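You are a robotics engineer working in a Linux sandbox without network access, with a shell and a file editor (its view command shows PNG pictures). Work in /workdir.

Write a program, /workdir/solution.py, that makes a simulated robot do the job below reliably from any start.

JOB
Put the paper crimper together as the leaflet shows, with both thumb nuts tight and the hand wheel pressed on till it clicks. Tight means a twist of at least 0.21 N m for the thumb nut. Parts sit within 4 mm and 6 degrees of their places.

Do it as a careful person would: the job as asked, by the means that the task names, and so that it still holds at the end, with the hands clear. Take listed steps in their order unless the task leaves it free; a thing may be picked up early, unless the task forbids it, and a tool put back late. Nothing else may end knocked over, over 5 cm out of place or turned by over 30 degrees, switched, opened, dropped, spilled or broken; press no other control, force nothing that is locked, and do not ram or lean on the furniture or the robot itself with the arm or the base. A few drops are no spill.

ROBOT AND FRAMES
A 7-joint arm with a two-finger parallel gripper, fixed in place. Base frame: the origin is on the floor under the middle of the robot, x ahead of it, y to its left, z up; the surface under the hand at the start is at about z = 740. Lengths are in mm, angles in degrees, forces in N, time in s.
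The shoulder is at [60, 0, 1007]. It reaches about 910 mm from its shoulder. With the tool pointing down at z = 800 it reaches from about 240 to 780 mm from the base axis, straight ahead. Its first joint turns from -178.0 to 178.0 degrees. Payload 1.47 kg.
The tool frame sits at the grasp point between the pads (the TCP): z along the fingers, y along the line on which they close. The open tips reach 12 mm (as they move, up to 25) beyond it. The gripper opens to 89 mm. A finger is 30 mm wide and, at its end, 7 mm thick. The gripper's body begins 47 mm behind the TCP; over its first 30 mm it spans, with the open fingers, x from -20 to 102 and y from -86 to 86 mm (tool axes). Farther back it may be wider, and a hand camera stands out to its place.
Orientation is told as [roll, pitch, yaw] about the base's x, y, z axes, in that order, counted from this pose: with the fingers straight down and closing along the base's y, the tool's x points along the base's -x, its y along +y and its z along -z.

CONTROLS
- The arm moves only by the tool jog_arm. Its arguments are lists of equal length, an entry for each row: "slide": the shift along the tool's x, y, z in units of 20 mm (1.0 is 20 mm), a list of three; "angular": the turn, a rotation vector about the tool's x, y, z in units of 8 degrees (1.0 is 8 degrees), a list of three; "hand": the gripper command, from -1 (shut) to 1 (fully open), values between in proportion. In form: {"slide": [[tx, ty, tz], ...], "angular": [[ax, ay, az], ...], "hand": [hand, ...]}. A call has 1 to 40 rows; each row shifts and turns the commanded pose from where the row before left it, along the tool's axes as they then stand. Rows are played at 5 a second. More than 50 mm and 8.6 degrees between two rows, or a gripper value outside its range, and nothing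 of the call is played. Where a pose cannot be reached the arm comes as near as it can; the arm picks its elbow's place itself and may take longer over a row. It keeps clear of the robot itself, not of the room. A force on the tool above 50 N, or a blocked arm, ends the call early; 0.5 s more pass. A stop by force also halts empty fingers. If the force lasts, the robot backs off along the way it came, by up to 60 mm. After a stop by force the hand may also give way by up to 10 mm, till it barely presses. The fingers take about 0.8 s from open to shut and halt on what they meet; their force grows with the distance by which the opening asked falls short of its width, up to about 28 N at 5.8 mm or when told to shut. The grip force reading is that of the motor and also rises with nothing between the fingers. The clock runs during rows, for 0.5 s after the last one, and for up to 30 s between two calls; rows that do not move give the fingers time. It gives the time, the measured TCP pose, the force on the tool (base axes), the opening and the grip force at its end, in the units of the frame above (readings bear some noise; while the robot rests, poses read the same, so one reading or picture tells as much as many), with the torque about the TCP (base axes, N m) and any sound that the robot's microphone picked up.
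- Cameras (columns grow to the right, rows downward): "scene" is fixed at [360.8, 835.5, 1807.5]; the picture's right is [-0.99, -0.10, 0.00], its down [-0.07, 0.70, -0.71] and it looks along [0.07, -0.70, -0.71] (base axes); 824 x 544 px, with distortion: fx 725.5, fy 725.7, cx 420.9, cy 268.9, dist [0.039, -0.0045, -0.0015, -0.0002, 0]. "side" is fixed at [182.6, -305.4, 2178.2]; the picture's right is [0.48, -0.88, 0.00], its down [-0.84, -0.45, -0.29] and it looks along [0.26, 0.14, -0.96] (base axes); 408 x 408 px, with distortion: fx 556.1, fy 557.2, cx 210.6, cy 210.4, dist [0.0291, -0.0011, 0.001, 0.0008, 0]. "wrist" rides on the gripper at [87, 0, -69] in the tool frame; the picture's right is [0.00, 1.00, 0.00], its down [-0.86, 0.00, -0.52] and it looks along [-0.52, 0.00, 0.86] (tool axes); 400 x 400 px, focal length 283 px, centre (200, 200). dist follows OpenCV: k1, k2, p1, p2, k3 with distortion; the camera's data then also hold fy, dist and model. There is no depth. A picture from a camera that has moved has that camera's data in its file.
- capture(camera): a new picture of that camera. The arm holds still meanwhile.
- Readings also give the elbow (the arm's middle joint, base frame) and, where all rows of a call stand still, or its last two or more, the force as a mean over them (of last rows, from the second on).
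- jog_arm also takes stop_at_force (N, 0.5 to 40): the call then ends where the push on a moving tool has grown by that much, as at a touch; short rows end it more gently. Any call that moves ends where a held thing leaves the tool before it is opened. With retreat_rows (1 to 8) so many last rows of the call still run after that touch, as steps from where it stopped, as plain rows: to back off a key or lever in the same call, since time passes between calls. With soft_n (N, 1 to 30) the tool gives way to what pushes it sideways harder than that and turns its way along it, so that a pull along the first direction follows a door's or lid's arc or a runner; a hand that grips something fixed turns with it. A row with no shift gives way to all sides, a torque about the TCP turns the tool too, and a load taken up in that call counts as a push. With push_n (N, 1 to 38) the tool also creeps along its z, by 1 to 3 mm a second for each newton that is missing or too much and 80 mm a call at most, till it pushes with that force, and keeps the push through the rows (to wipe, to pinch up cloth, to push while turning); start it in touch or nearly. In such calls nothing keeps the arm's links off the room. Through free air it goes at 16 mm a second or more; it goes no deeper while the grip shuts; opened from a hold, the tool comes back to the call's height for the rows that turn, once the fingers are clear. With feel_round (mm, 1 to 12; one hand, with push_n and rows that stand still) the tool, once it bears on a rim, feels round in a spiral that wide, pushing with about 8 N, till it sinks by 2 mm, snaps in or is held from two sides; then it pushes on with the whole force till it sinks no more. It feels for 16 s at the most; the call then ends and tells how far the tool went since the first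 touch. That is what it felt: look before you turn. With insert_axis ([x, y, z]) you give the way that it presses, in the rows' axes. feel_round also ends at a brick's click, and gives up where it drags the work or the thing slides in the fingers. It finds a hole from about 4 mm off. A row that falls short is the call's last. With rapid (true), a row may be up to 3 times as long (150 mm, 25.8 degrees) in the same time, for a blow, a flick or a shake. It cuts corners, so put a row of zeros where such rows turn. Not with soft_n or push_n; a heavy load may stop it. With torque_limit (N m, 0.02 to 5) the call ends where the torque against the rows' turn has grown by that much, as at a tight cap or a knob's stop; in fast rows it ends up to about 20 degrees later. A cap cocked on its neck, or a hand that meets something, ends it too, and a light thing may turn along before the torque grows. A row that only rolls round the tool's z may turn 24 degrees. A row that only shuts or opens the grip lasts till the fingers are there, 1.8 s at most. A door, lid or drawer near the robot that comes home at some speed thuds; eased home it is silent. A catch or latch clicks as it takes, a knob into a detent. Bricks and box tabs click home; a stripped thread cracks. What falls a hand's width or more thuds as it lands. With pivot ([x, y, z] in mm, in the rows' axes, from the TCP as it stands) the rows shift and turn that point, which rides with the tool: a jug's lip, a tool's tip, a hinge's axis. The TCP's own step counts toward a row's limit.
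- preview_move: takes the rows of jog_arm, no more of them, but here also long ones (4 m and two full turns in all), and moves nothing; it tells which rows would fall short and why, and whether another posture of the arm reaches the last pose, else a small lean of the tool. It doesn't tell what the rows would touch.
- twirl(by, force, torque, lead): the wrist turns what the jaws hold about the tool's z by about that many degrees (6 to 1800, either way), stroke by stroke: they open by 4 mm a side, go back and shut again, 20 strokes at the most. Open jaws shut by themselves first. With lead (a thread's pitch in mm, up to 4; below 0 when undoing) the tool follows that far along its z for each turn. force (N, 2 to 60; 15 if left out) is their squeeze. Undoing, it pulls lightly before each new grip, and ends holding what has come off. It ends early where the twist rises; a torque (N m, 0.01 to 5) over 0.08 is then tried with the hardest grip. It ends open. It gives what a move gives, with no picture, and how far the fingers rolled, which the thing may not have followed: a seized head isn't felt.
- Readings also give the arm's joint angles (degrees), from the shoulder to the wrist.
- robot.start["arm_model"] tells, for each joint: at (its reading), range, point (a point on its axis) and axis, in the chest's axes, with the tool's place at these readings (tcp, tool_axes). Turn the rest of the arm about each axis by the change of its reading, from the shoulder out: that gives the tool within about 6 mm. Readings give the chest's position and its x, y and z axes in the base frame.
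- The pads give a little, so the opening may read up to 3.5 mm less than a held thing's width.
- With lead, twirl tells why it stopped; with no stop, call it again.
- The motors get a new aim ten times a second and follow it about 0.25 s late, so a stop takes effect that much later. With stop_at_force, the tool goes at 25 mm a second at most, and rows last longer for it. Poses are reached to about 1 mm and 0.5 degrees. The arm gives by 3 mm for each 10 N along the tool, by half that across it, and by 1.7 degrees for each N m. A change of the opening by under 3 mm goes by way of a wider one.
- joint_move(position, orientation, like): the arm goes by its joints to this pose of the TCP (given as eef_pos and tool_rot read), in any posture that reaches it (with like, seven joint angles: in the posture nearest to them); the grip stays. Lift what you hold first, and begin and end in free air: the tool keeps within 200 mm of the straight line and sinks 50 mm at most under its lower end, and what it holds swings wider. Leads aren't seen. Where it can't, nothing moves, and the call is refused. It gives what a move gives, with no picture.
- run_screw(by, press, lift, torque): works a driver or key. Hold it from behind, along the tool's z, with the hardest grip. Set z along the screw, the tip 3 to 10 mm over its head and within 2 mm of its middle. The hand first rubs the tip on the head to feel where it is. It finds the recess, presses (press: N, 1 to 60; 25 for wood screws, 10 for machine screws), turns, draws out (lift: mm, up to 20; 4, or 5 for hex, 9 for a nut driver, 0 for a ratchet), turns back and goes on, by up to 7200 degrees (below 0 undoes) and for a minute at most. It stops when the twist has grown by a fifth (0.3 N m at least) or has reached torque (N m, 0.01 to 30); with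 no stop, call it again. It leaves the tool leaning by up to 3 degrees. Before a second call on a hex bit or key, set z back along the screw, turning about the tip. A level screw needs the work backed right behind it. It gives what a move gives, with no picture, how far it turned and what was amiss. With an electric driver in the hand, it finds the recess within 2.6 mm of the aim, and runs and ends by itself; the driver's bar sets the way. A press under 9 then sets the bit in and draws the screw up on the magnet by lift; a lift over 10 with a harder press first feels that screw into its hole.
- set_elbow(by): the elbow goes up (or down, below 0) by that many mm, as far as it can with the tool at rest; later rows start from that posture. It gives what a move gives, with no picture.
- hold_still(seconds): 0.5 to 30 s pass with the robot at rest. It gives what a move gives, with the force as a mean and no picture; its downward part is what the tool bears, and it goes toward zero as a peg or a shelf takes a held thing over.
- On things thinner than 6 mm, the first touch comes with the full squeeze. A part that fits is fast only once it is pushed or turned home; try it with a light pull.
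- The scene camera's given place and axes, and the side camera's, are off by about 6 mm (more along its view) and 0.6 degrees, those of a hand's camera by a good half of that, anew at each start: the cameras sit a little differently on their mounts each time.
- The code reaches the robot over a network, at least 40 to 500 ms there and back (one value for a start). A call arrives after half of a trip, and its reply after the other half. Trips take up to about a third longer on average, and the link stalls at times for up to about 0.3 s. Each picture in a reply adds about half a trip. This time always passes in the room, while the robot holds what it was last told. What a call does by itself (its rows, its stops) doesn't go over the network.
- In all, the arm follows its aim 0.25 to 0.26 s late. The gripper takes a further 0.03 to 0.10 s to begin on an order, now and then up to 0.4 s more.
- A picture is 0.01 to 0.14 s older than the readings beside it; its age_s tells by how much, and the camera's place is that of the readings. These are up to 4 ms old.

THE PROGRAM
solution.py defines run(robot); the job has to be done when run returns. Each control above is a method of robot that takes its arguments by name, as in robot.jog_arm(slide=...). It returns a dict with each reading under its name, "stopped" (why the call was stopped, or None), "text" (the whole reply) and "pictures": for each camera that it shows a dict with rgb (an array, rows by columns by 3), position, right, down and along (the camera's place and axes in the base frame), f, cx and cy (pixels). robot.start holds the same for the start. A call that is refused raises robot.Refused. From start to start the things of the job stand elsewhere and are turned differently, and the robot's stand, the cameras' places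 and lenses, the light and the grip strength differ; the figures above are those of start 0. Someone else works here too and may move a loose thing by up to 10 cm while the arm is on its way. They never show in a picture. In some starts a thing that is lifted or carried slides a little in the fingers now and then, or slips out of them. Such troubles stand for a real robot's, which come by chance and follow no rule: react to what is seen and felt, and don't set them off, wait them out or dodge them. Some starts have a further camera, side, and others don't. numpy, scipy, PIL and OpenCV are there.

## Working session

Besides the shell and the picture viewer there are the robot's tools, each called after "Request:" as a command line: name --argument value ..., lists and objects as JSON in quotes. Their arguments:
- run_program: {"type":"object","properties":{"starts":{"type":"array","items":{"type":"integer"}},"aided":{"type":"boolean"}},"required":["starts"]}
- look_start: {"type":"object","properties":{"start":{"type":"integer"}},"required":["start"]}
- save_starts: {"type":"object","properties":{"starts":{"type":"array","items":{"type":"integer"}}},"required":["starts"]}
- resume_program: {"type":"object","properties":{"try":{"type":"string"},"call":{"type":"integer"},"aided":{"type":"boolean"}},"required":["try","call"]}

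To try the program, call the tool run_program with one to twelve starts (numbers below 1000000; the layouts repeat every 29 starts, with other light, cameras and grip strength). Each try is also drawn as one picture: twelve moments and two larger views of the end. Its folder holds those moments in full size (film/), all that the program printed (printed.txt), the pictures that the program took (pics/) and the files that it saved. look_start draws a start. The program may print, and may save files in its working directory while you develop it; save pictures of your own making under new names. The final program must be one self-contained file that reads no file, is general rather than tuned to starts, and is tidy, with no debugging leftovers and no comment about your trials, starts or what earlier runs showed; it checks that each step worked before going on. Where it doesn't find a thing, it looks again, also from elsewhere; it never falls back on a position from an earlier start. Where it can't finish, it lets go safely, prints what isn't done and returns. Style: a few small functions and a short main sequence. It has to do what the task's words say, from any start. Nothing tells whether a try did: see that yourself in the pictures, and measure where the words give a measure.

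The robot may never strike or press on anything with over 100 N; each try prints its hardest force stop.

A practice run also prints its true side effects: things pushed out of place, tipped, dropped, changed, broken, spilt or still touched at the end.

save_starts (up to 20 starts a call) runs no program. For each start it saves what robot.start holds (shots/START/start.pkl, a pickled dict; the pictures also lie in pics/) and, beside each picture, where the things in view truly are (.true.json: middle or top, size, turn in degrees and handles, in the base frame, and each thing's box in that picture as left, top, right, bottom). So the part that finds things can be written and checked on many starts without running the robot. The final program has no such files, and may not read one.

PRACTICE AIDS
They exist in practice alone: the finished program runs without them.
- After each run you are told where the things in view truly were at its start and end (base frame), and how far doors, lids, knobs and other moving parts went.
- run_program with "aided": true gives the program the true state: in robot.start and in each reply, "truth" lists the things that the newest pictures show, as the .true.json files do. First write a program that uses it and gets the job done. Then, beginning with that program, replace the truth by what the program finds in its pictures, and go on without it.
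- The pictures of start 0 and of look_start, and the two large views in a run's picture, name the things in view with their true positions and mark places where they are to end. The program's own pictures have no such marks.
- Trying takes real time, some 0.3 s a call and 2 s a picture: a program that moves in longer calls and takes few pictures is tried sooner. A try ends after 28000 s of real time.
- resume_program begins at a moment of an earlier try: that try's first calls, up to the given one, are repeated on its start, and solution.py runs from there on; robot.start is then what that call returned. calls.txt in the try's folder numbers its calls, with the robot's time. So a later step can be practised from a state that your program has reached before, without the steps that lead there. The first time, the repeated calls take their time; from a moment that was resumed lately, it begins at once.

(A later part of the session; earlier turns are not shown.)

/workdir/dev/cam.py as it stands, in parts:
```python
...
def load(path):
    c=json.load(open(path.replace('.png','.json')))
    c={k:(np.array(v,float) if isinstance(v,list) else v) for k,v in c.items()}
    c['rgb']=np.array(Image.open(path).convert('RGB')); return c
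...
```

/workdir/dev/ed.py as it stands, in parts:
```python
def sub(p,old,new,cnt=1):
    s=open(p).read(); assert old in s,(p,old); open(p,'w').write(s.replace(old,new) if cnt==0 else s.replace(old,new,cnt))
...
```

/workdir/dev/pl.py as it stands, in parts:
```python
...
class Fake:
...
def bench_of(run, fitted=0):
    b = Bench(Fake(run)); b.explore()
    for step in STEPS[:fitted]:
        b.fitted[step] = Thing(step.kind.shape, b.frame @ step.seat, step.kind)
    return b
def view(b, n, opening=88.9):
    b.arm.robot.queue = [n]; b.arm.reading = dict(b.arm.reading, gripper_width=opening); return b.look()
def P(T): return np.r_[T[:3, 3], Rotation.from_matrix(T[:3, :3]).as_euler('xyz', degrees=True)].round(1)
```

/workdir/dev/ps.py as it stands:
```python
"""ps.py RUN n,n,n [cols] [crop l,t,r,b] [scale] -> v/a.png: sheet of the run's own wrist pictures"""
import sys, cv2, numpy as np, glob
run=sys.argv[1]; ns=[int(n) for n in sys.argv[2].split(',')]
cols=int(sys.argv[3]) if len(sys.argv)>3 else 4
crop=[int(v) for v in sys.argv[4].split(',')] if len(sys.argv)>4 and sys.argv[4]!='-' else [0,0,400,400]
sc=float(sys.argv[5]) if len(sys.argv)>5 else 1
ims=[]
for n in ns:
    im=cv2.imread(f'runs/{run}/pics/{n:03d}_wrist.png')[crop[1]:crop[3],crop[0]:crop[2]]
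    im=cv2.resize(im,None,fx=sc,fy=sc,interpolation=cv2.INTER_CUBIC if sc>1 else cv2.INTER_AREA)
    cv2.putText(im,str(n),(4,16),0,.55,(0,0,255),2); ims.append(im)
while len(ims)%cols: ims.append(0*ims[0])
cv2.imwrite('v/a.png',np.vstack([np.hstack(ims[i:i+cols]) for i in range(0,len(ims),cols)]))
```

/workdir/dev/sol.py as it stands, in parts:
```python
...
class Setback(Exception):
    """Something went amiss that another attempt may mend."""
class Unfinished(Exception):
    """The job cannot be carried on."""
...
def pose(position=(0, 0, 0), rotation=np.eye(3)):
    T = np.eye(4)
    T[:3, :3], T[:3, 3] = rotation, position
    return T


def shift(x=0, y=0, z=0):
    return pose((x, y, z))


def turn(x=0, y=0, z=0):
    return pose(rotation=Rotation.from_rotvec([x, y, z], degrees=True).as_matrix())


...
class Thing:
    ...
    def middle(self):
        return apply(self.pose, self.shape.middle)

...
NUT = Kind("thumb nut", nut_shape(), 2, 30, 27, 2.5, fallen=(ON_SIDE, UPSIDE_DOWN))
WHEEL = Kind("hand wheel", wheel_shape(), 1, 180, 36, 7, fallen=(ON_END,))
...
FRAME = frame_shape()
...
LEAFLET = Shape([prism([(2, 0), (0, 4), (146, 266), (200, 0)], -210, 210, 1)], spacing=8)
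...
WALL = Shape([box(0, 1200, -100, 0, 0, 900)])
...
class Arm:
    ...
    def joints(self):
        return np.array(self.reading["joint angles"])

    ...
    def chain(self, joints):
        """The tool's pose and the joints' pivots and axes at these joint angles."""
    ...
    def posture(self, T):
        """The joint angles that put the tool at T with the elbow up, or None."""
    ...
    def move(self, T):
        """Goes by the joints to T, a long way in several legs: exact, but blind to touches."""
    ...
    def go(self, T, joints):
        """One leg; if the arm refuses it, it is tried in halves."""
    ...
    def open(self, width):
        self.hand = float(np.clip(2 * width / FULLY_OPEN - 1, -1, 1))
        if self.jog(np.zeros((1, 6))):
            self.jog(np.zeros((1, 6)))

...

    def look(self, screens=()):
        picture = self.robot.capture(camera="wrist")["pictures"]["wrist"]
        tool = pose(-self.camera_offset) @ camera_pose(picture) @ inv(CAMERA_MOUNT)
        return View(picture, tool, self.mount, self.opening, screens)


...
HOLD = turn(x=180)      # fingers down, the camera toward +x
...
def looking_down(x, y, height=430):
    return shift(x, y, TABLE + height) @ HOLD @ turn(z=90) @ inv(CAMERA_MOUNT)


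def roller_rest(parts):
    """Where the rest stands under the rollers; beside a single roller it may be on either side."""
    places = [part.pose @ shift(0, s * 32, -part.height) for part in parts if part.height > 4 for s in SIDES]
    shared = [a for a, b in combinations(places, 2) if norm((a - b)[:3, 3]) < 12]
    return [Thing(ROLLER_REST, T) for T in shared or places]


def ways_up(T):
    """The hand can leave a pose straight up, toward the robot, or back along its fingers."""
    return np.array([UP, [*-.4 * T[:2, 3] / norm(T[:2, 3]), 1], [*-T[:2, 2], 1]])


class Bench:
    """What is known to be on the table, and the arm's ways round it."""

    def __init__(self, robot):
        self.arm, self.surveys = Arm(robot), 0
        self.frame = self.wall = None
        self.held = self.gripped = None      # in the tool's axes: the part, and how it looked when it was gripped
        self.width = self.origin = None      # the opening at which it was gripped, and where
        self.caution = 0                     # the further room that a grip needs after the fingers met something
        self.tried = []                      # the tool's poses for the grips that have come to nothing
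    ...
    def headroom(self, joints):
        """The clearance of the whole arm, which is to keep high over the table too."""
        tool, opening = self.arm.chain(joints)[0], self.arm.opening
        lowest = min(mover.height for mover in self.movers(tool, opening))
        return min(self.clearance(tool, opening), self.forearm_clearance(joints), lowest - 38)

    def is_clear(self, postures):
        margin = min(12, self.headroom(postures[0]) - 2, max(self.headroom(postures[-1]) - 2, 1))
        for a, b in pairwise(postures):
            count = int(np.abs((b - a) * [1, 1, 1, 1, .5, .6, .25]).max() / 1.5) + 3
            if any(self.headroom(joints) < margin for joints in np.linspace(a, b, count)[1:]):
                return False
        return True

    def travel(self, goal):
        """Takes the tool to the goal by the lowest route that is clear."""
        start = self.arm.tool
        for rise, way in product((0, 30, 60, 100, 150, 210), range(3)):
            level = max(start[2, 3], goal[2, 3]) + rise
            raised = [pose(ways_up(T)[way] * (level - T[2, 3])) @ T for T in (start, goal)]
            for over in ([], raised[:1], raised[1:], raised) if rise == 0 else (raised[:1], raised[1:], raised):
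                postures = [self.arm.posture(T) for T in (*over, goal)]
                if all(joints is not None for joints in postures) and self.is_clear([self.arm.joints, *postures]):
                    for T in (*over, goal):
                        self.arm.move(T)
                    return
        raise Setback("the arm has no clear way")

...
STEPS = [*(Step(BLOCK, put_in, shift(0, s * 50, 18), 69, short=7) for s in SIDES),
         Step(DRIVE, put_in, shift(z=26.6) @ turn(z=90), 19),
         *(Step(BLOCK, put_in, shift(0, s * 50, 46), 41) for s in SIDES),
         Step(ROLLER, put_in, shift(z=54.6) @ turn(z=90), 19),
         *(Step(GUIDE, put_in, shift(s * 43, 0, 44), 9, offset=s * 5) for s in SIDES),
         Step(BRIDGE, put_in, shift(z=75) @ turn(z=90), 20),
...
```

```bash
cd /workdir && cat src/60_work*; cat dev/pl.py; ls runs/036_start716; ls runs/036_start716/pics | grep png | tail -14
```

```text
# ---------------------------------------------------------------- taking parts up and setting them down

@dataclass
class Grip:
    pose: np.ndarray    # of the tool, in the part's axes
    width: float        # of the part between the pads
    opening: float      # with which the fingers come
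    cost: float = 0
    fitting: bool = False


def fitting_grips(step):
    """The grips from straight above with which a part can be fitted."""
    kind = step.kind
    yaws = range(0, 360, {NUT: 30, WHEEL: 360}.get(kind, 180))
    asides = (0, -16, 16) if kind.shape.high[0] > 50 else (0,)
    height = kind.tip + tip_reach(kind.width)
    tools = [(turn(z=yaw) @ shift(step.offset + x, 0, height) @ HOLD, abs(x) / 2) for yaw, x in product(yaws, asides)]
    return [Grip(tool, kind.width, kind.width + spare, cost + SPARE - spare, fitting=True)
            for (tool, cost), spare in product(tools, (SPARE, SPARE / 2))]


def stances(part):
    """Axes through a part's middle with y across two of its faces and z as near upright as may be."""
    sides = [turn(z=yaw) for yaw in range(0, 360, 30 if part.kind is NUT else 90)] + [ON_SIDE, inv(ON_SIDE)]
    for y in [(part.pose @ side)[:3, 1] for side in sides]:
        if abs(y[2]) < .72:
            x = np.cross(y, UP) / norm(y[:2])
            yield pose(part.middle, np.c_[x, y, np.cross(x, y)])


def outer_faces(part, stance):
    """Points, one to 4 square mm, on the two faces of a part that are outermost along a stance's y."""
    corners = apply(inv(stance), part.corners)
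    low, high = corners.min(0) + 1, corners.max(0) - 1
    grid = np.mgrid[low[0]:high[0]:2, low[2]:high[2]:2].reshape(2, -1).T
    faces = [apply(stance, np.insert(grid, 1, y, axis=1)) for y in (low[1], high[1])]
    return [face[part.distance(face) < 0] for face in faces]


def pad_area(face, tool, width):
    x, _, z = apply(inv(tool), face).T
    return 4 * np.sum((np.abs(x) < 15) & (z < tip_reach(width)))


def grips_across(part, skews, leans, backs, depths=(None,), spares=(SPARE, SPARE / 2)):
    """Grips across any two faces of a part, however it lies: past its middle, or at depths under its top."""
    for stance in stances(part):
        corners, faces = apply(inv(stance), part.corners), outer_faces(part, stance)
        top, width = corners[:, 2].max(), np.ptp(corners[:, 1])
        for skew, depth, lean, back in product(skews[:3] if part.kind is NUT else skews, depths, leans, backs):
            span = np.ptp(apply(turn(z=-skew), corners)[:, 1])
            if span < min(width + 17, FULLY_OPEN - SPARE):
                tool = (stance @ turn(z=skew) @ shift(-back, 0, top - (depth or min(top + 10, 2 * top - 3)))
                        @ turn(y=-lean) @ HOLD @ shift(np.clip(lean / 2, -15, 15), 0, -tip_reach(width)))
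                if (area := min(pad_area(face, tool, width) for face in faces)) > 30:
                    cost = abs(lean) / 5 + abs(skew) / 3 + abs(back + 2) / 2 + 20 * abs(tool[2, 1]) + 500 / area
                    for spare in spares:
                        yield Grip(inv(part.pose) @ tool, width, span + spare, cost + SPARE - spare)


def carrying_grips(part):
    """Leaning, askew or at one end, the hand reaches farther and into narrower places."""
    skews = [0] + [s * skew for skew in range(8, 41, 8) for s in SIDES]
    return list(grips_across(part, skews, (0, 10, 17, 25, 35, 44, 52, 59, 63), (-2, 3, 7, -8)))


def pinching_grips(part):
    """With the very tips, the hand gets hold of what sticks out of a nook."""
    backs = np.linspace(-1, 1, 7) * min(part.shape.high[0] + 6, 27)
    return list(grips_across(part, (0, 8, -8), range(-20, 61, 20), backs, (7, 11, 16, 22), (SPARE, SPARE / 2, 4)))


def landing(kind, tool, width):
    """The most upright way in which a part can be set down from a grip, and how far it then has to drop."""
    for rest in RESTS:
        hand = Thing(hand_shape(round(width)), lying_at(kind, (0, 0), 0, rest) @ tool)
        if hand.height > -9 and abs(hand.pose[2, 1]) < .6:
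            break
    return rest, max(2.5 - hand.height, 0)


def onward_grips(part, step):
    """The grips that fit an upright part, or that tip a fallen one by a quarter turn toward upright."""
    if part.upright:
        return fitting_grips(step)
    return [grip for grip in grips_across(part, (0,), (58,), (-3, 0, 3))
            if landing(part.kind, grip.pose, grip.width)[0][2, 2] > part.pose[2, 2] + .5]


def choose_grip(bench, part, grips, least):
    """The grip that leaves the hand most room at the least cost, or None."""
    best, most = None, -np.inf
    for grip in sorted(grips, key=lambda grip: grip.cost):
        if 24 - grip.cost > most:
            tool = part.pose @ grip.pose
            if sum(np.abs(untwist(inv(tool) @ T)).max() < 10 for T in bench.tried) > 2:
                continue
            room = bench.room(tool, grip.opening, part)
            merit = 2 * min(room, 12) - grip.cost - abs(heading(tool)) / 60
            if room > least and merit > most and bench.clearance(tool, grip.width, part, laden=False) > 0:
                best, most = grip, merit
    return best


def take(bench, part, grip):
    """Grips a part, unless a close look shows that it lies otherwise than was thought."""
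    arm, expected = bench.arm, part.corners
    bench.tried.append(part.pose @ grip.pose)
    arm.open(grip.opening)
    bench.travel(shift(z=LIFT) @ part.pose @ grip.pose)
    if not bench.recheck(part):
        raise Setback(f"the {part.kind.name} is no longer there")
    tool = part.pose @ grip.pose
    if np.abs(part.corners - expected).max() > 6 or bench.room(tool, grip.opening, part) < 0:
        return False
    if norm((arm.tool - tool)[:2, 3]) > 10 or arm.hand == 1:
        arm.open(grip.opening)
        bench.travel(shift(z=LIFT) @ tool)
    arm.move(shift(z=LIFT - 15) @ tool)
    if not (touched := arm.slide(tool[:3, 3] + (0, 0, 1.5), touch=5)):
        arm.move(tool)
    if touched or arm.force[2] > 2:
        bench.caution += 2
        raise Setback(f"the fingers met something beside the {part.kind.name}")
    arm.open(0)
    error = apply(inv(tool), arm.tool[:3, 3])
    bench.held = Thing(part.shape, shift(-error[0], 0, -error[2]) @ inv(grip.pose), part.kind)
    bench.width, bench.origin, bench.caution = arm.opening, tool[:2, 3], 0
    if not grip.width - 4.5 < arm.opening < grip.opening - 1 or grip.fitting and not bench.note_hold():
        bench.held = None
        arm.open(grip.opening)
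        raise Setback(f"the fingers missed the {part.kind.name}")
    bench.loose.remove(part)
    bench.tried.clear()
    return True


def lift(bench):
    if not (bench.arm.rise(bench.arm.tool[2, 3] + LIFT) and bench.holds):
        raise Setback(f"the {bench.held.kind.name} has not come up")


def find_place(bench, step):
    """A pose on the table for the held part from which the step can go on, and the tool's pose for it."""
    arm, held = bench.arm, bench.held
    rest, drop = landing(held.kind, inv(held.pose), arm.opening)

    def tool_for(part):
        return shift(z=drop) @ part.pose @ inv(held.pose)

    def effort(part):
        joints = arm.posture(tool_for(part))
        return np.inf if joints is None else np.abs(joints - arm.joints).max()

    for xy in bench.free_spots(held):
        parts = [Thing(held.shape, lying_at(held.kind, xy, yaw, rest), held.kind) for yaw in range(0, 360, 20)]
        for part in sorted(parts, key=effort)[:6 if rest is UPRIGHT else None]:
            if bench.room(tool_for(part), arm.opening + SPARE, laden=True) > 8 and (
                    held.kind is not step.kind or choose_grip(bench, part, onward_grips(part, step), 8)):
                return part, tool_for(part)
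    raise Unfinished(f"there is no room to set the {held.kind.name} down")


def let_go(bench, spare, z):
    """Opens the fingers a little and rises to a height."""
    arm, bench.held = bench.arm, None
    if arm.hand == -1:
        arm.open(arm.opening + spare)
    if not arm.rise(z):
        raise Unfinished("the hand is caught")


def set_down(bench, step):
    arm, (part, tool) = bench.arm, find_place(bench, step)
    bench.travel(shift(z=LIFT) @ tool)
    arm.slide(tool[:3, 3] + (0, 0, 15), touch=4)
    if arm.tool[2, 3] < tool[2, 3] + 30:
        arm.slide(tool[:3, 3] - (0, 0, .5), touch=3, stride=2)
    bench.loose.append(part)
    let_go(bench, SPARE, tool[2, 3] + LIFT)


def is_on_edge(part):
    """The bridge plate is too long to be turned off its edge in the fingers."""
    return part.kind is BRIDGE and abs(part.pose[2, 1]) > .45 and part.height < 2


def freeing_moves(bench, part):
    """Twists of a part's top that tip it off its edge, or that take it to where the fingers can get round it."""
    if is_on_edge(part):
        yield np.r_[-25 * part.pose[:2, 2] / norm(part.pose[:2, 2]), 0, 0, 0, 0]
    others, blocked = [thing for thing in bench.things if thing is not part], {}
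    for least, length, yaw, bearing in product((4, 1), range(8, 130, 8), (0, -20, 20, -40, 40), range(0, 360, 20)):
        if length < blocked.get((yaw, bearing), np.inf):
            move = np.r_[length * turn(z=bearing)[:3, 0], 0, 0, yaw]
            moved = Thing(part.shape, pose(part.top + (0, 0, 3)) @ twist(move) @ pose(-part.top) @ part.pose)
            if any(gap(moved, thing, 2) < 0 for thing in others):
                blocked[yaw, bearing] = length
            elif any(bench.room(shift(z=-3) @ moved.pose @ grip.pose, grip.opening, part) > least
                     for grip in grips_across(moved, (0,), (0, 25), (0,), (9, None), (SPARE / 2,))):
                yield move


def dragging_path(bench, part):
    """Poses of the tool along which the shut finger tips, resting on a part, can drag it free; or None."""
    top, lean = pose(part.top), turn(y=-4 * (norm(part.top[:2]) > 720))      # leaning, the hand reaches farther
    tools = [shift(*(part.middle - part.top)[:2] * share) @ lean @ turn(z=yaw) @ shift(x, y, tip_reach(0)) @ HOLD
             for x, y, share, yaw in product((0, -8, 8, -13, 13), (0, -5, 5), (0, 1), range(0, 360, 15))]
    tools = [tool for tool in tools if bench.room(top @ tool, 0, part) > 2]
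    for move in freeing_moves(bench, part) if tools else ():
        for tool in tools:
            path = [top @ twist(move * share) @ tool for share in np.linspace(0, 1, 21)]
            if all(bench.room(T, 0, part) > 2 for T in path[:0:-5]):
                return path
    return None


def nudge(bench, part):
    """Presses the shut finger tips lightly on a part that they cannot grip, and drags it along."""
    arm, bench.caution = bench.arm, 0
    if path := dragging_path(bench, part):
        arm.open(0)
        bench.travel(shift(z=LIFT) @ path[0])
        bench.loose.remove(part)
        if arm.slide(path[0][:3, 3] - (0, 0, 11), touch=2):
            arm.jog([untwist(inv(a) @ b) for a, b in pairwise(path)], push_n=4)


def next_grip(bench, step, parts):
    """A part and a grip to go on with, or else one to bring it near or to move a neighbour away with."""
    beside = [other for other in bench.loose if other not in parts and any(gap(other, part) < 20 for part in parts)]
    choices = [*product([part for part in parts if part.kind is step.kind], [partial(onward_grips, step=step)]),
               *product([part for part in parts + beside if part.height < 8], [carrying_grips]),
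               *product(parts, [pinching_grips])]
    for least, (part, grips) in product((3, 0), choices):
        if grip := choose_grip(bench, part, grips(part), least + bench.caution):
            return part, grip
    return parts[0], None


def fetch(bench, step):
    """Clears the frame of what has fallen on it, and ends with the step's part in a grip for fitting."""
    for _ in range(12):
        parts = sorted((part for part in bench.loose if part.kind is step.kind), key=lambda part: norm(part.middle))
        if not (parts := list(filter(bench.on_frame, bench.loose)) or parts):
            raise Setback(f"no {step.kind.name} is to be seen")
        part, grip = (parts[0], None) if is_on_edge(parts[0]) else next_grip(bench, step, parts)
        if grip is None:
            nudge(bench, part)
            break
        if take(bench, part, grip):
            if grip.fitting:
                return
            lift(bench)
            set_down(bench, step)
            bench.loose[-1].sure = part.sure and part.upright
    raise Setback(f"the {step.kind.name} could not be gripped")


# ---------------------------------------------------------------- fitting parts

TWISTS = 4 * [.32] + 2 * [.26]      # N m for a nut, call by call; less at last, should the pads slip on it
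PITCH = .8
OVER_FRAME = TABLE + 155


def put_in(bench, step):
    """Brings the held part over its seat and lowers it in, feeling for the way if it catches."""
    arm = bench.arm
    seats = [bench.frame @ step.seat @ turn(z=yaw) for yaw in range(0, 360, step.kind.symmetry)]
    seat = min(seats, key=lambda seat: abs(heading(seat @ inv(bench.held.pose))))

    def tool_at(height):
        return shift(z=height) @ seat @ inv(bench.held.pose)

    def is_in():
        return arm.tool[2, 3] < tool_at(step.short + 4.2)[2, 3]

    lift(bench)
    bench.travel(tool_at(128 - step.seat[2, 3]))
    bench.check_hold()
    arm.move(tool_at(step.entry + 8))
    arm.move(tool_at(step.entry + 2))
    bench.check_hold()
    arm.move(tool_at(step.entry - 3))
    if arm.force[2] < 4:
        arm.slide(tool_at(step.short - 1.5)[:3, 3], touch=6)
    if bench.holds and not is_in():
        arm.rise(arm.tool[2, 3] + 3)
        arm.jog(np.zeros((3, 6)), push_n=8, feel_round=4)
    if not (bench.holds and is_in()):
        raise Setback(f"the {step.kind.name} does not go in")


def screw_on(bench, step):
    arm, seat = bench.arm, bench.frame @ step.seat
    if not sits_in(bench.in_hand(arm.tool)[0], shift(z=5) @ seat):
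        put_in(bench, step)
    home, bench.held = seat @ inv(bench.held.pose), None
    if not any(arm.twirl(torque, PITCH * (arm.tool[2, 3] > home[2, 3] - 1)) for torque in TWISTS):
        raise Unfinished("a thumb nut does not get tight")


def press_on(bench, step):
    """Pushes the wheel along the shaft till it clicks, and draws the roller back to the middle."""
    arm, seat = bench.arm, bench.frame @ step.seat

    def move_to(out):
        arm.move(seat @ shift(x=out) @ inv(bench.held.pose))
        return abs(arm.force @ seat[:3, 0])

    lift(bench)
    bench.travel(seat @ shift(step.entry + 20, 0, 25) @ inv(bench.held.pose))
    bench.check_hold()
    move_to(step.entry + 8)
    bench.check_hold()
    for out in range(step.entry + 4, -24, -2):
        push = move_to(out)
        if (clicked := "snap" in arm.reading["text"]) or push > 20:
            break
    if not clicked:
        move_to(step.entry + 8)
        raise Setback("the hand wheel does not click")
    move_to(0)


def sits_in(part, seat):
    """Whether a part is within 3.5 mm and 6 degrees of a seat."""
    twins = (part.pose @ turn(z=yaw) for yaw in range(0, 360, 3 if part.kind is NUT else part.kind.symmetry))
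    angle = min(norm(untwist(inv(seat) @ T)[3:]) for T in twins)
    return angle < 6 and norm(part.middle - apply(seat, part.shape.middle)) < 3.5


def is_seated(bench, step):
    """Looks at a seat from two sides, and tells if the part is in it."""
    kind, seat, views = step.kind, bench.frame @ step.seat, [bench.look()]
    y = apply(step.seat, kind.shape.middle)[1]
    side = y if abs(y) > 20 else -apply(inv(bench.frame), views[0].camera[:3, 3])[1]
    views.append(bench.look_from(bench.frame @ turn(z=np.copysign(90, side)) @ shift(abs(y) + 20, 0, 150) @ HOLD))
    poses = [seat @ turn(z=yaw) for yaw in (0, 10, 20)] if kind is NUT else look_alikes(kind, seat)
    part = best_part(views, kind, [fit(views, kind.shape, T, IN_SEAT) for T in poses])
    return part.score > .45 and sits_in(part, seat)


# ---------------------------------------------------------------- the job

@dataclass(eq=False)
class Step:
    kind: Kind
    fit: object         # how it is done
    seat: np.ndarray    # the part's pose in the frame's axes
    entry: int          # how far short of its seat the part first meets a narrow fit
    short: float = 0    # how far short of its seat the hand stops
    offset: float = 0   # where the part is held along its x, so that the hand clears the frame


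STEPS = [*(Step(BLOCK, put_in, shift(0, s * 50, 18), 69, short=7) for s in SIDES),
         Step(DRIVE, put_in, shift(z=26.6) @ turn(z=90), 19),
         *(Step(BLOCK, put_in, shift(0, s * 50, 46), 41) for s in SIDES),
         Step(ROLLER, put_in, shift(z=54.6) @ turn(z=90), 19),
         *(Step(GUIDE, put_in, shift(s * 43, 0, 44), 9, offset=s * 5) for s in SIDES),
         Step(BRIDGE, put_in, shift(z=75) @ turn(z=90), 20),
         *(Step(NUT, screw_on, shift(*stud, 95), 12, short=6) for stud in STUDS),
         Step(WHEEL, press_on, shift(0, -81, 22.6) @ turn(z=-90), 14, offset=6)]


def free_hand(bench, step):
    """Rises from wherever the hand is and sets down what it holds; it lets go of what is stuck."""
    if bench.holds and bench.arm.rise(OVER_FRAME):
        set_down(bench, step)
    else:
        let_go(bench, 9, OVER_FRAME)


def recover(bench, step, is_fast):
    """Frees the hand and looks for what has moved or fallen; tells if the step's part sits in its seat after all."""
    near, seat = bench.arm.tool[:2, 3], bench.frame @ step.seat
    guesses = [shift(z=z) @ seat for z in (0, 6, 14, 24)]
    way = [] if bench.origin is None else np.linspace(bench.origin, near, 2, endpoint=False)
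    free_hand(bench, step)
    bench.inspect(near, step.kind, guesses)
    bench.survey(near)
    for xy in (bench.frame[:2, 3], *way, *(rest.middle[:2] for rest in bench.rest)):
        if step.kind in bench.missing():
            bench.inspect(xy, step.kind, guesses)
    seated = [part for part in bench.loose if is_fast and part.kind is step.kind and sits_in(part, seat)]
    bench.loose = [part for part in bench.loose if part not in seated]
    return bool(seated)


def carry_out(bench, step):
    """Does one step, and after a setback begins it again."""
    trouble, is_fast = None, step.fit is put_in
    for _ in range(14):
        try:
            if not (trouble and recover(bench, step, is_fast)):
                fetch(bench, step)
                step.fit(bench, step)
                is_fast = True
                let_go(bench, 9, OVER_FRAME)
                if not is_seated(bench, step):
                    raise Setback(f"the {step.kind.name} is not in its place")
            bench.fitted[step] = Thing(step.kind.shape, bench.frame @ step.seat, step.kind)
            return
        except Setback as setback:
            trouble = setback
    raise Unfinished(trouble)


def review(bench, bridge):
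    """A last look at the paper guides, which come off easily; to put one back, the bridge plate has to go."""
    for step in [step for step in bench.fitted if step.kind is GUIDE]:
        guide = bench.fitted.pop(step)
        if is_seated(bench, step):
            bench.fitted[step] = guide
    if GUIDE in bench.missing():
        bench.loose.append(bench.fitted.pop(bridge))


def steps_left(bench):
    return [step for step in STEPS if step not in bench.fitted]


def run(robot):
    bench, step = Bench(robot), STEPS[0]
    try:
        bench.explore()
        for _ in range(len(STEPS) + 6):
            for step in steps_left(bench)[:1]:
                carry_out(bench, step)
                if step.kind is BRIDGE:
                    review(bench, step)
    except Exception as trouble:
        print(f"Stopped: {trouble}.")
    with suppress(Setback, Unfinished, robot.Refused):
        free_hand(bench, step)
        bench.travel(looking_down(500, 0))
    left = ", ".join(step.kind.name for step in steps_left(bench))
    print(f"Not fitted: {left}." if left else "The paper crimper is put together.")
"""Offline bench from the pictures of a plain run."""
import sys, json, glob, pickle, re, warnings
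warnings.simplefilter('ignore')
exec(''.join(open(f).read() + '\n' for f in sorted(glob.glob('/workdir/src/*.py'))))
np.set_printoptions(suppress=True, precision=2, linewidth=200, legacy='1.25')
def pic(run, n):
    d = json.load(open(f'/workdir/runs/{run}/pics/{n:03d}_wrist.json'))
    d['rgb'] = cv2.imread(f'/workdir/runs/{run}/pics/{n:03d}_wrist.png')[..., ::-1].copy(); return d
class Fake:
    class Refused(Exception): pass
    def __init__(s, run):
        s.run = run; s.start = pickle.load(open(f'/workdir/shots/{int(run.split("start")[1]) % 29}/start.pkl', 'rb'))
        s.queue = sorted(int(re.findall(r'(\d+)_wrist.png', f)[0]) for f in glob.glob(f'/workdir/runs/{run}/pics/*_wrist.png'))[1:]
        s.now = dict(s.start, stopped=None, text='')
    def joint_move(s, position, orientation, like):
        s.now = dict(s.now, **{'eef_pos': position, 'tool_rot': orientation, 'joint angles': like}); return s.now
    def jog_arm(s, slide, angular, hand, **k):
        s.now = dict(s.now, gripper_width=(hand[-1] + 1) * 44.45); return s.now
    def capture(s, camera): return {'pictures': {'wrist': pic(s.run, s.queue.pop(0))}}
def bench_of(run, fitted=0):
    b = Bench(Fake(run)); b.explore()
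    for step in STEPS[:fitted]:
        b.fitted[step] = Thing(step.kind.shape, b.frame @ step.seat, step.kind)
    return b
def view(b, n, opening=88.9):
    b.arm.robot.queue = [n]; b.arm.reading = dict(b.arm.reading, gripper_width=opening); return b.look()
def P(T): return np.r_[T[:3, 3], Rotation.from_matrix(T[:3, :3]).as_euler('xyz', degrees=True)].round(1)
calls.txt
film
film.png
pics
printed.txt
solution.py
279_wrist.png
284_wrist.png
287_wrist.png
292_wrist.png
295_wrist.png
296_wrist.png
300_wrist.png
301_wrist.png
304_wrist.png
308_wrist.png
313_wrist.png
318_wrist.png
321_wrist.png
331_wrist.png
```

```bash
cd /workdir && python dev/ps.py runs/036_start716 318,321,331 3 && cat dev/t41.py | head -30; sed -n 270,290p runs/036_start716/calls.txt; cat runs/036_start716/pics/331_wrist.json; ls runs/036_start716/film
```

```text
270 398.6 s joint_move
271 401.2 s jog_arm
272 402.0 s joint_move
273 403.2 s jog_arm
274 403.3 s capture
275 406.1 s jog_arm
276 407.4 s joint_move
277 408.8 s joint_move
278 408.9 s capture
279 409.9 s joint_move
280 410.7 s joint_move
281 410.8 s capture
282 411.7 s joint_move
283 412.9 s jog_arm
284 475.0 s twirl
285 535.6 s twirl
286 583.0 s twirl
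287 585.0 s jog_arm
288 585.0 s capture
289 586.2 s jog_arm
290 587.5 s jog_arm
{"position": [563.0, -90.4, 963.2], "right": [-0.918, 0.3965, -0.0008], "down": [0.3384, 0.7844, 0.5197], "along": [0.2067, 0.4769, -0.8543], "f": 283.2, "cx": 200.0, "cy": 200.0, "age_s": 0.021}00_0s.png
01_35s.png
02_58s.png
03_82s.png
04_106s.png
05_134s.png
06_170s.png
07_211s.png
08_264s.png
09_328s.png
10_407s.png
11_611s.png[ WARN:0@0.012] global loadsave.cpp:275 findDecoder imread_('runs/runs/036_start716/pics/318_wrist.png'): can't open/read file: check file path/integrity
Traceback (most recent call last):
  File "/workdir/dev/ps.py", line 9, in <module>
    im=cv2.imread(f'runs/{run}/pics/{n:03d}_wrist.png')[crop[1]:crop[3],crop[0]:crop[2]]
       ~~~~~~~~~~~~~~~~~~~~~~~~~~~~~~~~~~~~~~~~~~~~~~~~^^^^^^^^^^^^^^^^^^^^^^^^^^^^^^^^^
TypeError: 'NoneType' object is not subscriptable
```

View /workdir/v/a.png

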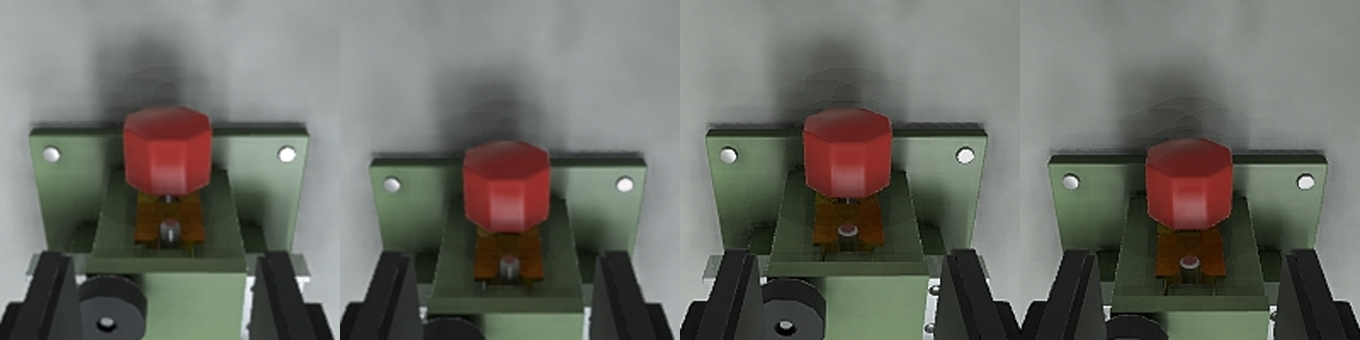

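View /workdir/runs/036_start716/film.png

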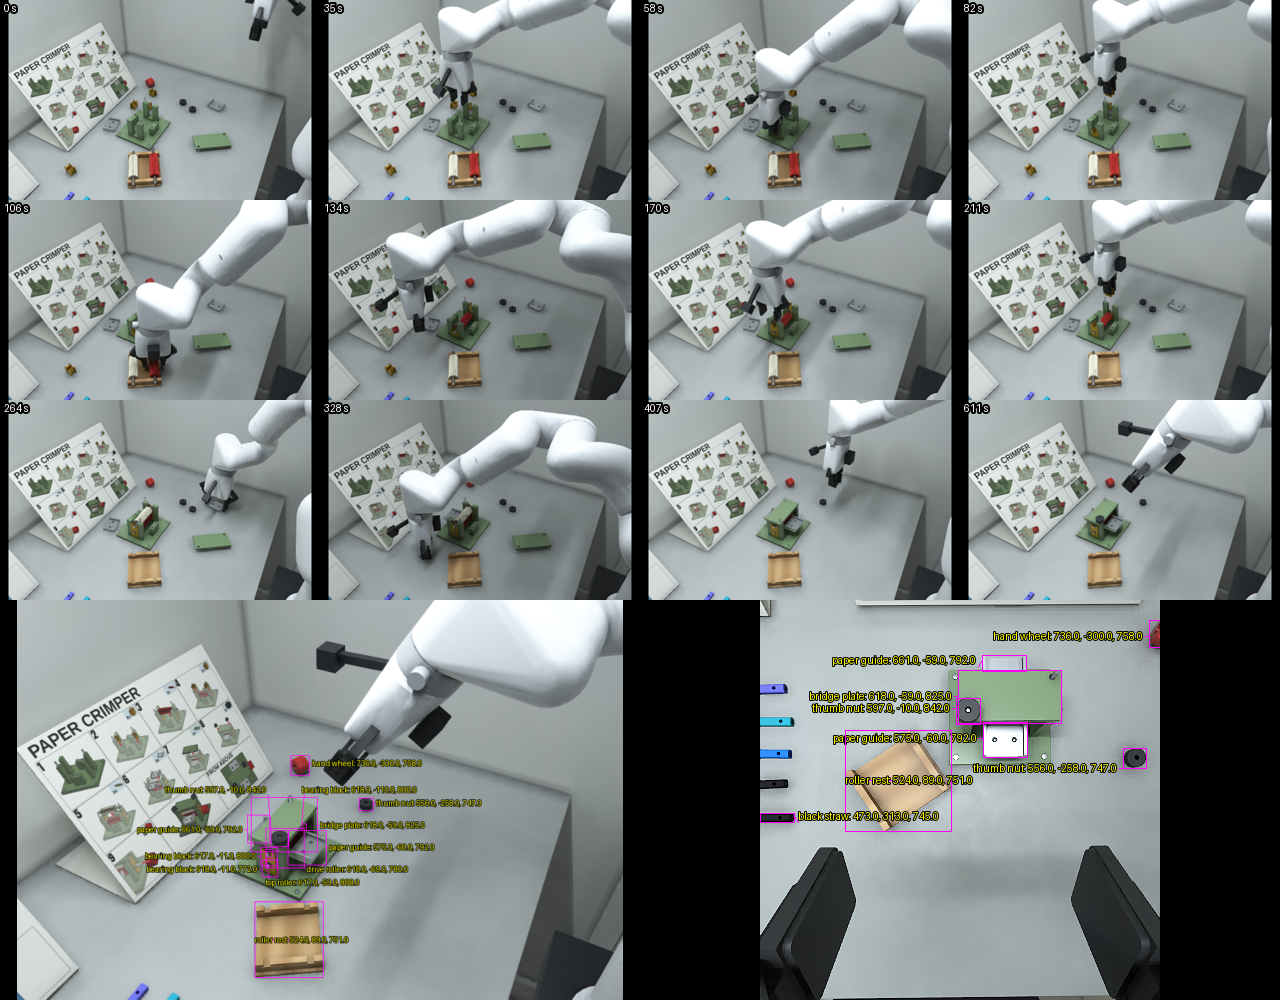

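```bash
cd /workdir/dev && cat t41.py | head -20; cat > t60.py <<'E'
from pl import *
b = bench_of('036_start716', 9)
print(b.arm.ranges)
print('frame', P(b.frame), 'wall', b.wall)
for t in b.fixed: print('fixed', P(t.pose))
b.loose = [p for p in b.loose if p.kind is WHEEL or (p.kind is NUT and p.middle[1] < -250)]
for t in b.loose: print(t.kind.name, P(t.pose))
v = view(b, 331, 40)
print(P(v.tool), b.arm.posture(v.tool))
pickle.dump(dict(frame=b.frame, wall=b.wall, fixed=[t.pose for t in b.fixed], tool=v.tool), open('../v/716.pkl','wb'))
j = b.arm.posture(v.tool)
b.arm.go(v.tool, j)
print('headroom', b.headroom(j))
for name, goal in (('seat', b.frame @ turn(z=90) @ shift(70,0,150) @ HOLD), ('over', looking_down(597,-10,360)), ('park', looking_down(500,0))):
    b.arm.go(v.tool, j)
    g = b.arm.posture(goal)
    print(name, g, b.headroom(g))
    try: b.travel(goal); print('ok')
    except Setback as e: print(e)
E
python t60.py
```

```text
from pl import *
import os
def alikes(kind,T):
    m=kind.shape.middle
    return [T@pose(m)@turn(y=a)@pose(-m) for a in range(0,360,90 if kind is BLOCK else 180)]
def show(tag,views,kind,T,spread):
    out=[]
    for A in alikes(kind,T):
        F=fit(views,kind.shape,A,spread); s=likeness(views,kind.shape,F); out.append((s,(s-.3)*match(views,kind.shape,F)[1]))
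    print(tag,' '.join(f'{s:.2f}/{e:.0f}' for s,e in out), 'best',np.argmax([o[1] for o in out]),np.argmax([o[0] for o in out]),flush=True)
def cached(run):
    f=f'/workdir/v/{run}.pkl'; b=Bench(Fake(run))
    if not os.path.exists(f):
        b.explore(); pickle.dump((b.arm.mount,b.frame,b.wall,[t.pose for t in b.fixed]),open(f,'wb'))
    b=Bench(Fake(run)); b.arm.mount,b.frame,b.wall,F=pickle.load(open(f,'rb')); b.fixed=[Thing(s,T) for s,T in zip((FRAME,WALL,LEAFLET,LEAFLET),F)]; b.surveys=1
    return b
def seat_views(b,run):
    Q=list(b.arm.robot.queue); out=[]
    for prev,n in pairwise(Q):
        d=json.load(open(f'/workdir/runs/{run}/pics/{n:03d}_wrist.json')); T=inv(b.frame)@camera_pose(d)@inv(CAMERA_MOUNT)
[[-175. -116. -175.   30. -175.    5. -175.]
 [ 175.  118.  175.  181.  175.  178.  175.]]
frame [618.4 -60.9 740.    0.    0.    0. ] wall -494.8664219897909
fixed [618.4 -60.9 740.    0.    0.    0. ]
fixed [   0.  -494.9  740.     0.     0.     0. ]
fixed [786.9 -60.9 740.    0.    0.    0.1]
fixed [771.6 490.3 740.   -0.    0.    0. ]
thumb nut [ 555.9 -259.5  740.    -0.     0.    11.6]
hand wheel [ 736.7 -301.1  739.6   -0.     0.    69.2]
[ 597.7  -11.   894.6 -180.     0.2 -113.4] [ -1.22  16.89   0.   107.72   0.16  55.29 112.05]
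headroom 14
seat [  0.94  21.02   0.   102.54  -0.    56.45 -89.07] 14
ok
over [ -1.24 -13.62   0.   139.17   1.6   23.32  -2.53] 14
ok
park [ -0.   -38.47   0.   146.27   0.    41.05  -0.  ] 14
ok
```

```bash
cd /workdir && cat > solution.py <<'E'
def run(robot):
    print(robot.start["joint angles"], robot.start["eef_pos"], robot.start["tool_rot"], robot.start["elbow"])
    print(robot.start["text"])
E
```

```text
(no output)
```

Request:
resume_program --try "036_start716" --call 287

```text
start 716: the program ran to its end; ended at 585 s after 0 calls; force stops 0; side effects: none; picture: runs/037_start716/film.png
truly, at the start (base frame, mm): bearing block middle [691.0, -248.0, 754.0], turned 74.0 degrees; bearing block middle [719.0, 203.0, 754.0], turned -97.0 degrees; bearing block middle [663.0, -163.0, 754.0], turned 117.0 degrees; bearing block middle [717.0, -146.0, 754.0], turned -177.0 degrees; drive roller middle [504.0, 64.0, 761.0], turned -147.0 degrees; top roller middle [552.0, 107.0, 761.0], turned -147.0 degrees; paper guide middle [733.0, -19.0, 748.0], turned 104.0 degrees; paper guide middle [431.0, -305.0, 748.0], turned -9.0 degrees; bridge plate middle [379.0, -111.0, 750.0], turned 36.0 degrees; thumb nut middle [556.0, -258.0, 747.0], turned 88.0 degrees; thumb nut middle [504.0, -237.0, 747.0], turned 161.0 degrees; hand wheel middle [736.0, -300.0, 758.0], turned 69.0 degrees
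truly, at the end (base frame, mm): bearing block middle [618.0, -110.0, 772.0], turned 90.0 degrees; bearing block middle [617.0, -11.0, 800.0], turned -90.0 degrees; bearing block middle [618.0, -110.0, 800.0], turned 90.0 degrees; bearing block middle [618.0, -11.0, 772.0], turned -90.0 degrees; drive roller middle [618.0, -69.0, 780.0], turned -180.0 degrees; top roller middle [617.0, -59.0, 808.0], turned -180.0 degrees; paper guide middle [575.0, -60.0, 792.0], turned 90.0 degrees; paper guide middle [661.0, -59.0, 792.0], turned -90.0 degrees; bridge plate middle [618.0, -59.0, 825.0], turned -90.0 degrees; thumb nut middle [556.0, -258.0, 747.0], turned 88.0 degrees; thumb nut middle [597.0, -10.0, 842.0], turned 133.0 degrees; hand wheel middle [736.0, -300.0, 758.0], turned 69.0 degrees; roller rest middle [524.0, 89.0, 751.0], turned -57.0 degrees; leaflet middle [882.0, -60.0, 873.0], turned -90.0 degrees; teal straw middle [614.0, 311.0, 745.0], turned -90.0 degrees; blue straw middle [567.0, 315.0, 745.0], turned -91.0 degrees
[61.8, 61.4, -89.2, 103.0, 62.4, 83.1, 74.1] [597.2, -10.3, 894.7] [-0.1, -0.2, 66.6] [227.2, 198.9, 1147.5]
time: 585.0
eef_pos: [597.2, -10.3, 894.7]
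tool_rot: [-0.1, -0.2, 66.6]
force: [-0.2, -0.1, -0.1]
wrist_torque: [0.0, -0.03, 0.0]
gripper_width: 40.2
grip_force: 0.2
joint angles: [61.8, 61.4, -89.2, 103.0, 62.4, 83.1, 74.1]
elbow: [227.2, 198.9, 1147.5]
joints allow a turn about the tool's z of: [100.0, -270.0]
chest position: [0.1, 0.1, 1007.1]
chest axes: [[1.0, 0.0, 0.0], [0.0, 1.0, 0.0], [0.0, 0.0, 1.0]]
```

```bash
cd /workdir && cat > solution.py <<'E'
def run(robot):
    for by in (300, 300):
        try:
            r = robot.set_elbow(by=by)
            print(r["stopped"], r["text"])
        except robot.Refused as e:
            print("refused", e)
E
```

```text
(no output)
```

Request:
resume_program --try "036_start716" --call 287

```text
start 716: the program ran to its end; ended at 588 s after 2 calls; force stops 0; side effects: none; picture: runs/038_start716/film.png
truly, at the start (base frame, mm): bearing block middle [691.0, -248.0, 754.0], turned 74.0 degrees; bearing block middle [719.0, 203.0, 754.0], turned -97.0 degrees; bearing block middle [663.0, -163.0, 754.0], turned 117.0 degrees; bearing block middle [717.0, -146.0, 754.0], turned -177.0 degrees; drive roller middle [504.0, 64.0, 761.0], turned -147.0 degrees; top roller middle [552.0, 107.0, 761.0], turned -147.0 degrees; paper guide middle [733.0, -19.0, 748.0], turned 104.0 degrees; paper guide middle [431.0, -305.0, 748.0], turned -9.0 degrees; bridge plate middle [379.0, -111.0, 750.0], turned 36.0 degrees; thumb nut middle [556.0, -258.0, 747.0], turned 88.0 degrees; thumb nut middle [504.0, -237.0, 747.0], turned 161.0 degrees; hand wheel middle [736.0, -300.0, 758.0], turned 69.0 degrees
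truly, at the end (base frame, mm): bearing block middle [617.0, -11.0, 800.0], turned -90.0 degrees; bearing block middle [618.0, -110.0, 800.0], turned 90.0 degrees; bearing block middle [618.0, -11.0, 772.0], turned -90.0 degrees; drive roller middle [618.0, -69.0, 780.0], turned -180.0 degrees; top roller middle [617.0, -59.0, 808.0], turned -180.0 degrees; paper guide middle [575.0, -60.0, 792.0], turned 90.0 degrees; paper guide middle [661.0, -59.0, 792.0], turned -90.0 degrees; bridge plate middle [618.0, -59.0, 825.0], turned -90.0 degrees; thumb nut middle [556.0, -258.0, 747.0], turned 88.0 degrees; thumb nut middle [597.0, -10.0, 842.0], turned 133.0 degrees; hand wheel middle [736.0, -300.0, 758.0], turned 69.0 degrees; roller rest middle [524.0, 89.0, 751.0], turned -57.0 degrees; leaflet middle [882.0, -60.0, 873.0], turned -90.0 degrees; teal straw middle [614.0, 311.0, 745.0], turned -90.0 degrees; purple straw middle [661.0, 320.0, 745.0], turned -88.0 degrees; black straw middle [520.0, 321.0, 745.0], turned -88.0 degrees
None time: 586.8
eef_pos: [597.2, -10.1, 894.9]
tool_rot: [-0.1, -0.1, 66.6]
force: [-0.5, 0.2, -0.5]
wrist_torque: [0.01, 0.0, -0.02]
gripper_width: 40.2
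grip_force: 0.1
joint angles: [24.5, 18.8, -28.2, 107.7, 10.6, 55.9, 105.0]
elbow: [197.0, 35.4, 1268.0]
out of reach, approached as far as the arm can: row 1
chest position: [0.1, 0.1, 1007.1]
chest axes: [[1.0, 0.0, 0.0], [0.0, 1.0, 0.0], [0.0, 0.0, 1.0]]
None time: 587.6
eef_pos: [597.4, -9.6, 894.7]
tool_rot: [-0.1, -0.1, 66.6]
force: [-0.5, -0.6, 0.4]
wrist_torque: [-0.03, 0.0, -0.02]
gripper_width: 40.2
grip_force: 0.2
joint angles: [24.6, 18.9, -28.4, 107.7, 10.8, 56.0, 104.9]
elbow: [197.0, 35.4, 1268.0]
out of reach, approached as far as the arm can: row 1
chest position: [0.1, 0.1, 1007.1]
chest axes: [[1.0, 0.0, 0.0], [0.0, 1.0, 0.0], [0.0, 0.0, 1.0]]
```

```bash
cd /workdir/dev && cat ed.py | head -20 && cat > e60.py <<'E'
from ed import *
sub(A, '''    def look(self, screens=()):
        picture''', '''    def raise_elbow(self):
        """Twirling may leave the elbow swung out to the side."""
        if abs(self.joints[2]) > 35:
            with suppress(self.robot.Refused):
                self.reading = self.robot.set_elbow(by=300)
                self.aim = self.tool

    def look(self, screens=()):
        picture''')
sub(W, '''        raise Unfinished("the hand is caught")
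''', '''        raise Unfinished("the hand is caught")
    arm.raise_elbow()
''')
sub(W, "bench.travel(looking_down(500, 0))", "bench.travel(PARKED)")
sub(B, '''def roller_rest(parts):''', '''PARKED = looking_down(500, 0)


def roller_rest(parts):''')
sub(B, '''class Bench:
''', '''def routes(start, goal):
    """Lists of poses that lead to the goal, the lowest first."""
    yield [goal]
    for detour, rise, way in product(([], [PARKED]), (0, 30, 60, 100, 150, 210), range(3)):
        level = max(start[2, 3], goal[2, 3]) + rise
        first, last = (pose(ways_up(T)[way] * (level - T[2, 3])) @ T for T in (start, goal))
        yield from ([first, *detour, goal], [*detour, last, goal], [first, *detour, last, goal])


class Bench:
''')
s = open(B).read()
a, b = s.index("        start = self.arm.tool\n        for rise, way"), s.index('        raise Setback("the arm has no clear way")')
s = s[:a] + '''        for route in routes(self.arm.tool, goal) if self.arm.posture(goal) is not None else ():
            postures = [self.arm.posture(T) for T in route]
            if all(joints is not None for joints in postures) and self.is_clear([self.arm.joints, *postures]):
                for T in route:
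                    self.arm.move(T)
                return
''' + s[b:]
open(B, 'w').write(s)
E
python e60.py && cat > t61.py <<'E'
from pl import *
import time
d = pickle.load(open('../v/716.pkl','rb'))
b = Bench(Fake('036_start716')); b.frame, b.wall = d['frame'], d['wall']
b.fixed = [Thing(s,T) for s,T in zip((FRAME,WALL,LEAFLET,LEAFLET), d['fixed'])]
for step in STEPS[:9]: b.fitted[step] = Thing(step.kind.shape, b.frame @ step.seat, step.kind)
b.arm.open(40)
def swung(T, j3):
    j = b.arm.posture(T)
    if j is None: return None
    for target in np.linspace(0, j3, 30):
        j[2] = target
        for _ in range(10):
            at, pivots, axes = b.arm.chain(j)
            e = np.r_[T[:3,3]-at[:3,3], 200*Rotation.from_matrix(T[:3,:3]@at[:3,:3].T).as_rotvec()]
            r = np.c_[np.cross(axes, at[:3,3]-pivots), 200*axes].T*[1,1,0,1,1,1,1]
            j += np.degrees(r.T@np.linalg.solve(r@r.T+25*np.eye(6), e))
    return j
moves = []
mv = b.arm.move
b.arm.move = lambda T: moves.append(T)
for k, side in ((9, 90), (10, -90)):
  for yaw in (-113, 0, 100):
    T = b.frame @ STEPS[k].seat @ shift(z=60) @ turn(z=yaw) @ HOLD
    out = []
    for j3 in (-89, -60, -35, -20, 20, 35, 60, 89):
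        b.arm.go(T, swung(T, j3)); moves.clear(); t = time.process_time()
        try: b.travel(b.frame @ turn(z=side) @ shift(70,0,150) @ HOLD); out.append(f'{j3}:{[round(m[2,3]) for m in moves]}')
        except Setback: out.append(f'{j3}:NONE')
        out[-1] += f'({time.process_time()-t:.1f}s)'
    print(k, yaw, *out)
E
python t61.py
```

```text
def sub(p,old,new,cnt=1):
    s=open(p).read(); assert old in s,(p,old); open(p,'w').write(s.replace(old,new) if cnt==0 else s.replace(old,new,cnt))
def between(p,a,b,new):
    s=open(p).read(); i=s.index(a); j=s.index(b,i) if b else len(s); open(p,'w').write(s[:i]+new+s[j:])
G,M,V,A,B,W=('/workdir/src/'+n for n in ('10_geometry.py','20_models.py','30_vision.py','40_arm.py','50_bench.py','60_work.py'))
9 -113 -89:NONE(0.6s) -60:[995, 890](0.3s) -35:[890](0.0s) -20:[890](0.0s) 20:[890](0.0s) 35:[890](0.0s) 60:[955, 890](0.2s) 89:NONE(0.5s)
9 0 -89:NONE(0.5s) -60:[955, 890](0.3s) -35:[890](0.0s) -20:[890](0.0s) 20:[890](0.0s) 35:[890](0.0s) 60:[955, 890](0.2s) 89:NONE(0.5s)
9 100 -89:NONE(0.5s) -60:[925, 890](0.1s) -35:[890](0.0s) -20:[890](0.0s) 20:[890](0.0s) 35:[890](0.0s) 60:[955, 890](0.2s) 89:NONE(0.5s)
10 -113 -89:NONE(0.8s) -60:[1045, 890](0.3s) -35:[895, 890](0.0s) -20:[890](0.0s) 20:[890](0.0s) 35:[925, 890](0.1s) 60:[1045, 890](0.3s) 89:NONE(0.6s)
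10 0 -89:NONE(0.7s) -60:[955, 890](0.2s) -35:[895, 890](0.0s) -20:[890](0.0s) 20:[890](0.0s) 35:[895, 890](0.0s) 60:[995, 890](0.2s) 89:NONE(0.5s)
10 100 -89:[1066, 895, 890](0.3s) -60:[1045, 890](0.2s) -35:[895, 890](0.0s) -20:[890](0.0s) 20:[890](0.0s) 35:[895, 890](0.1s) 60:[1045, 890](0.2s) 89:NONE(0.7s)
```

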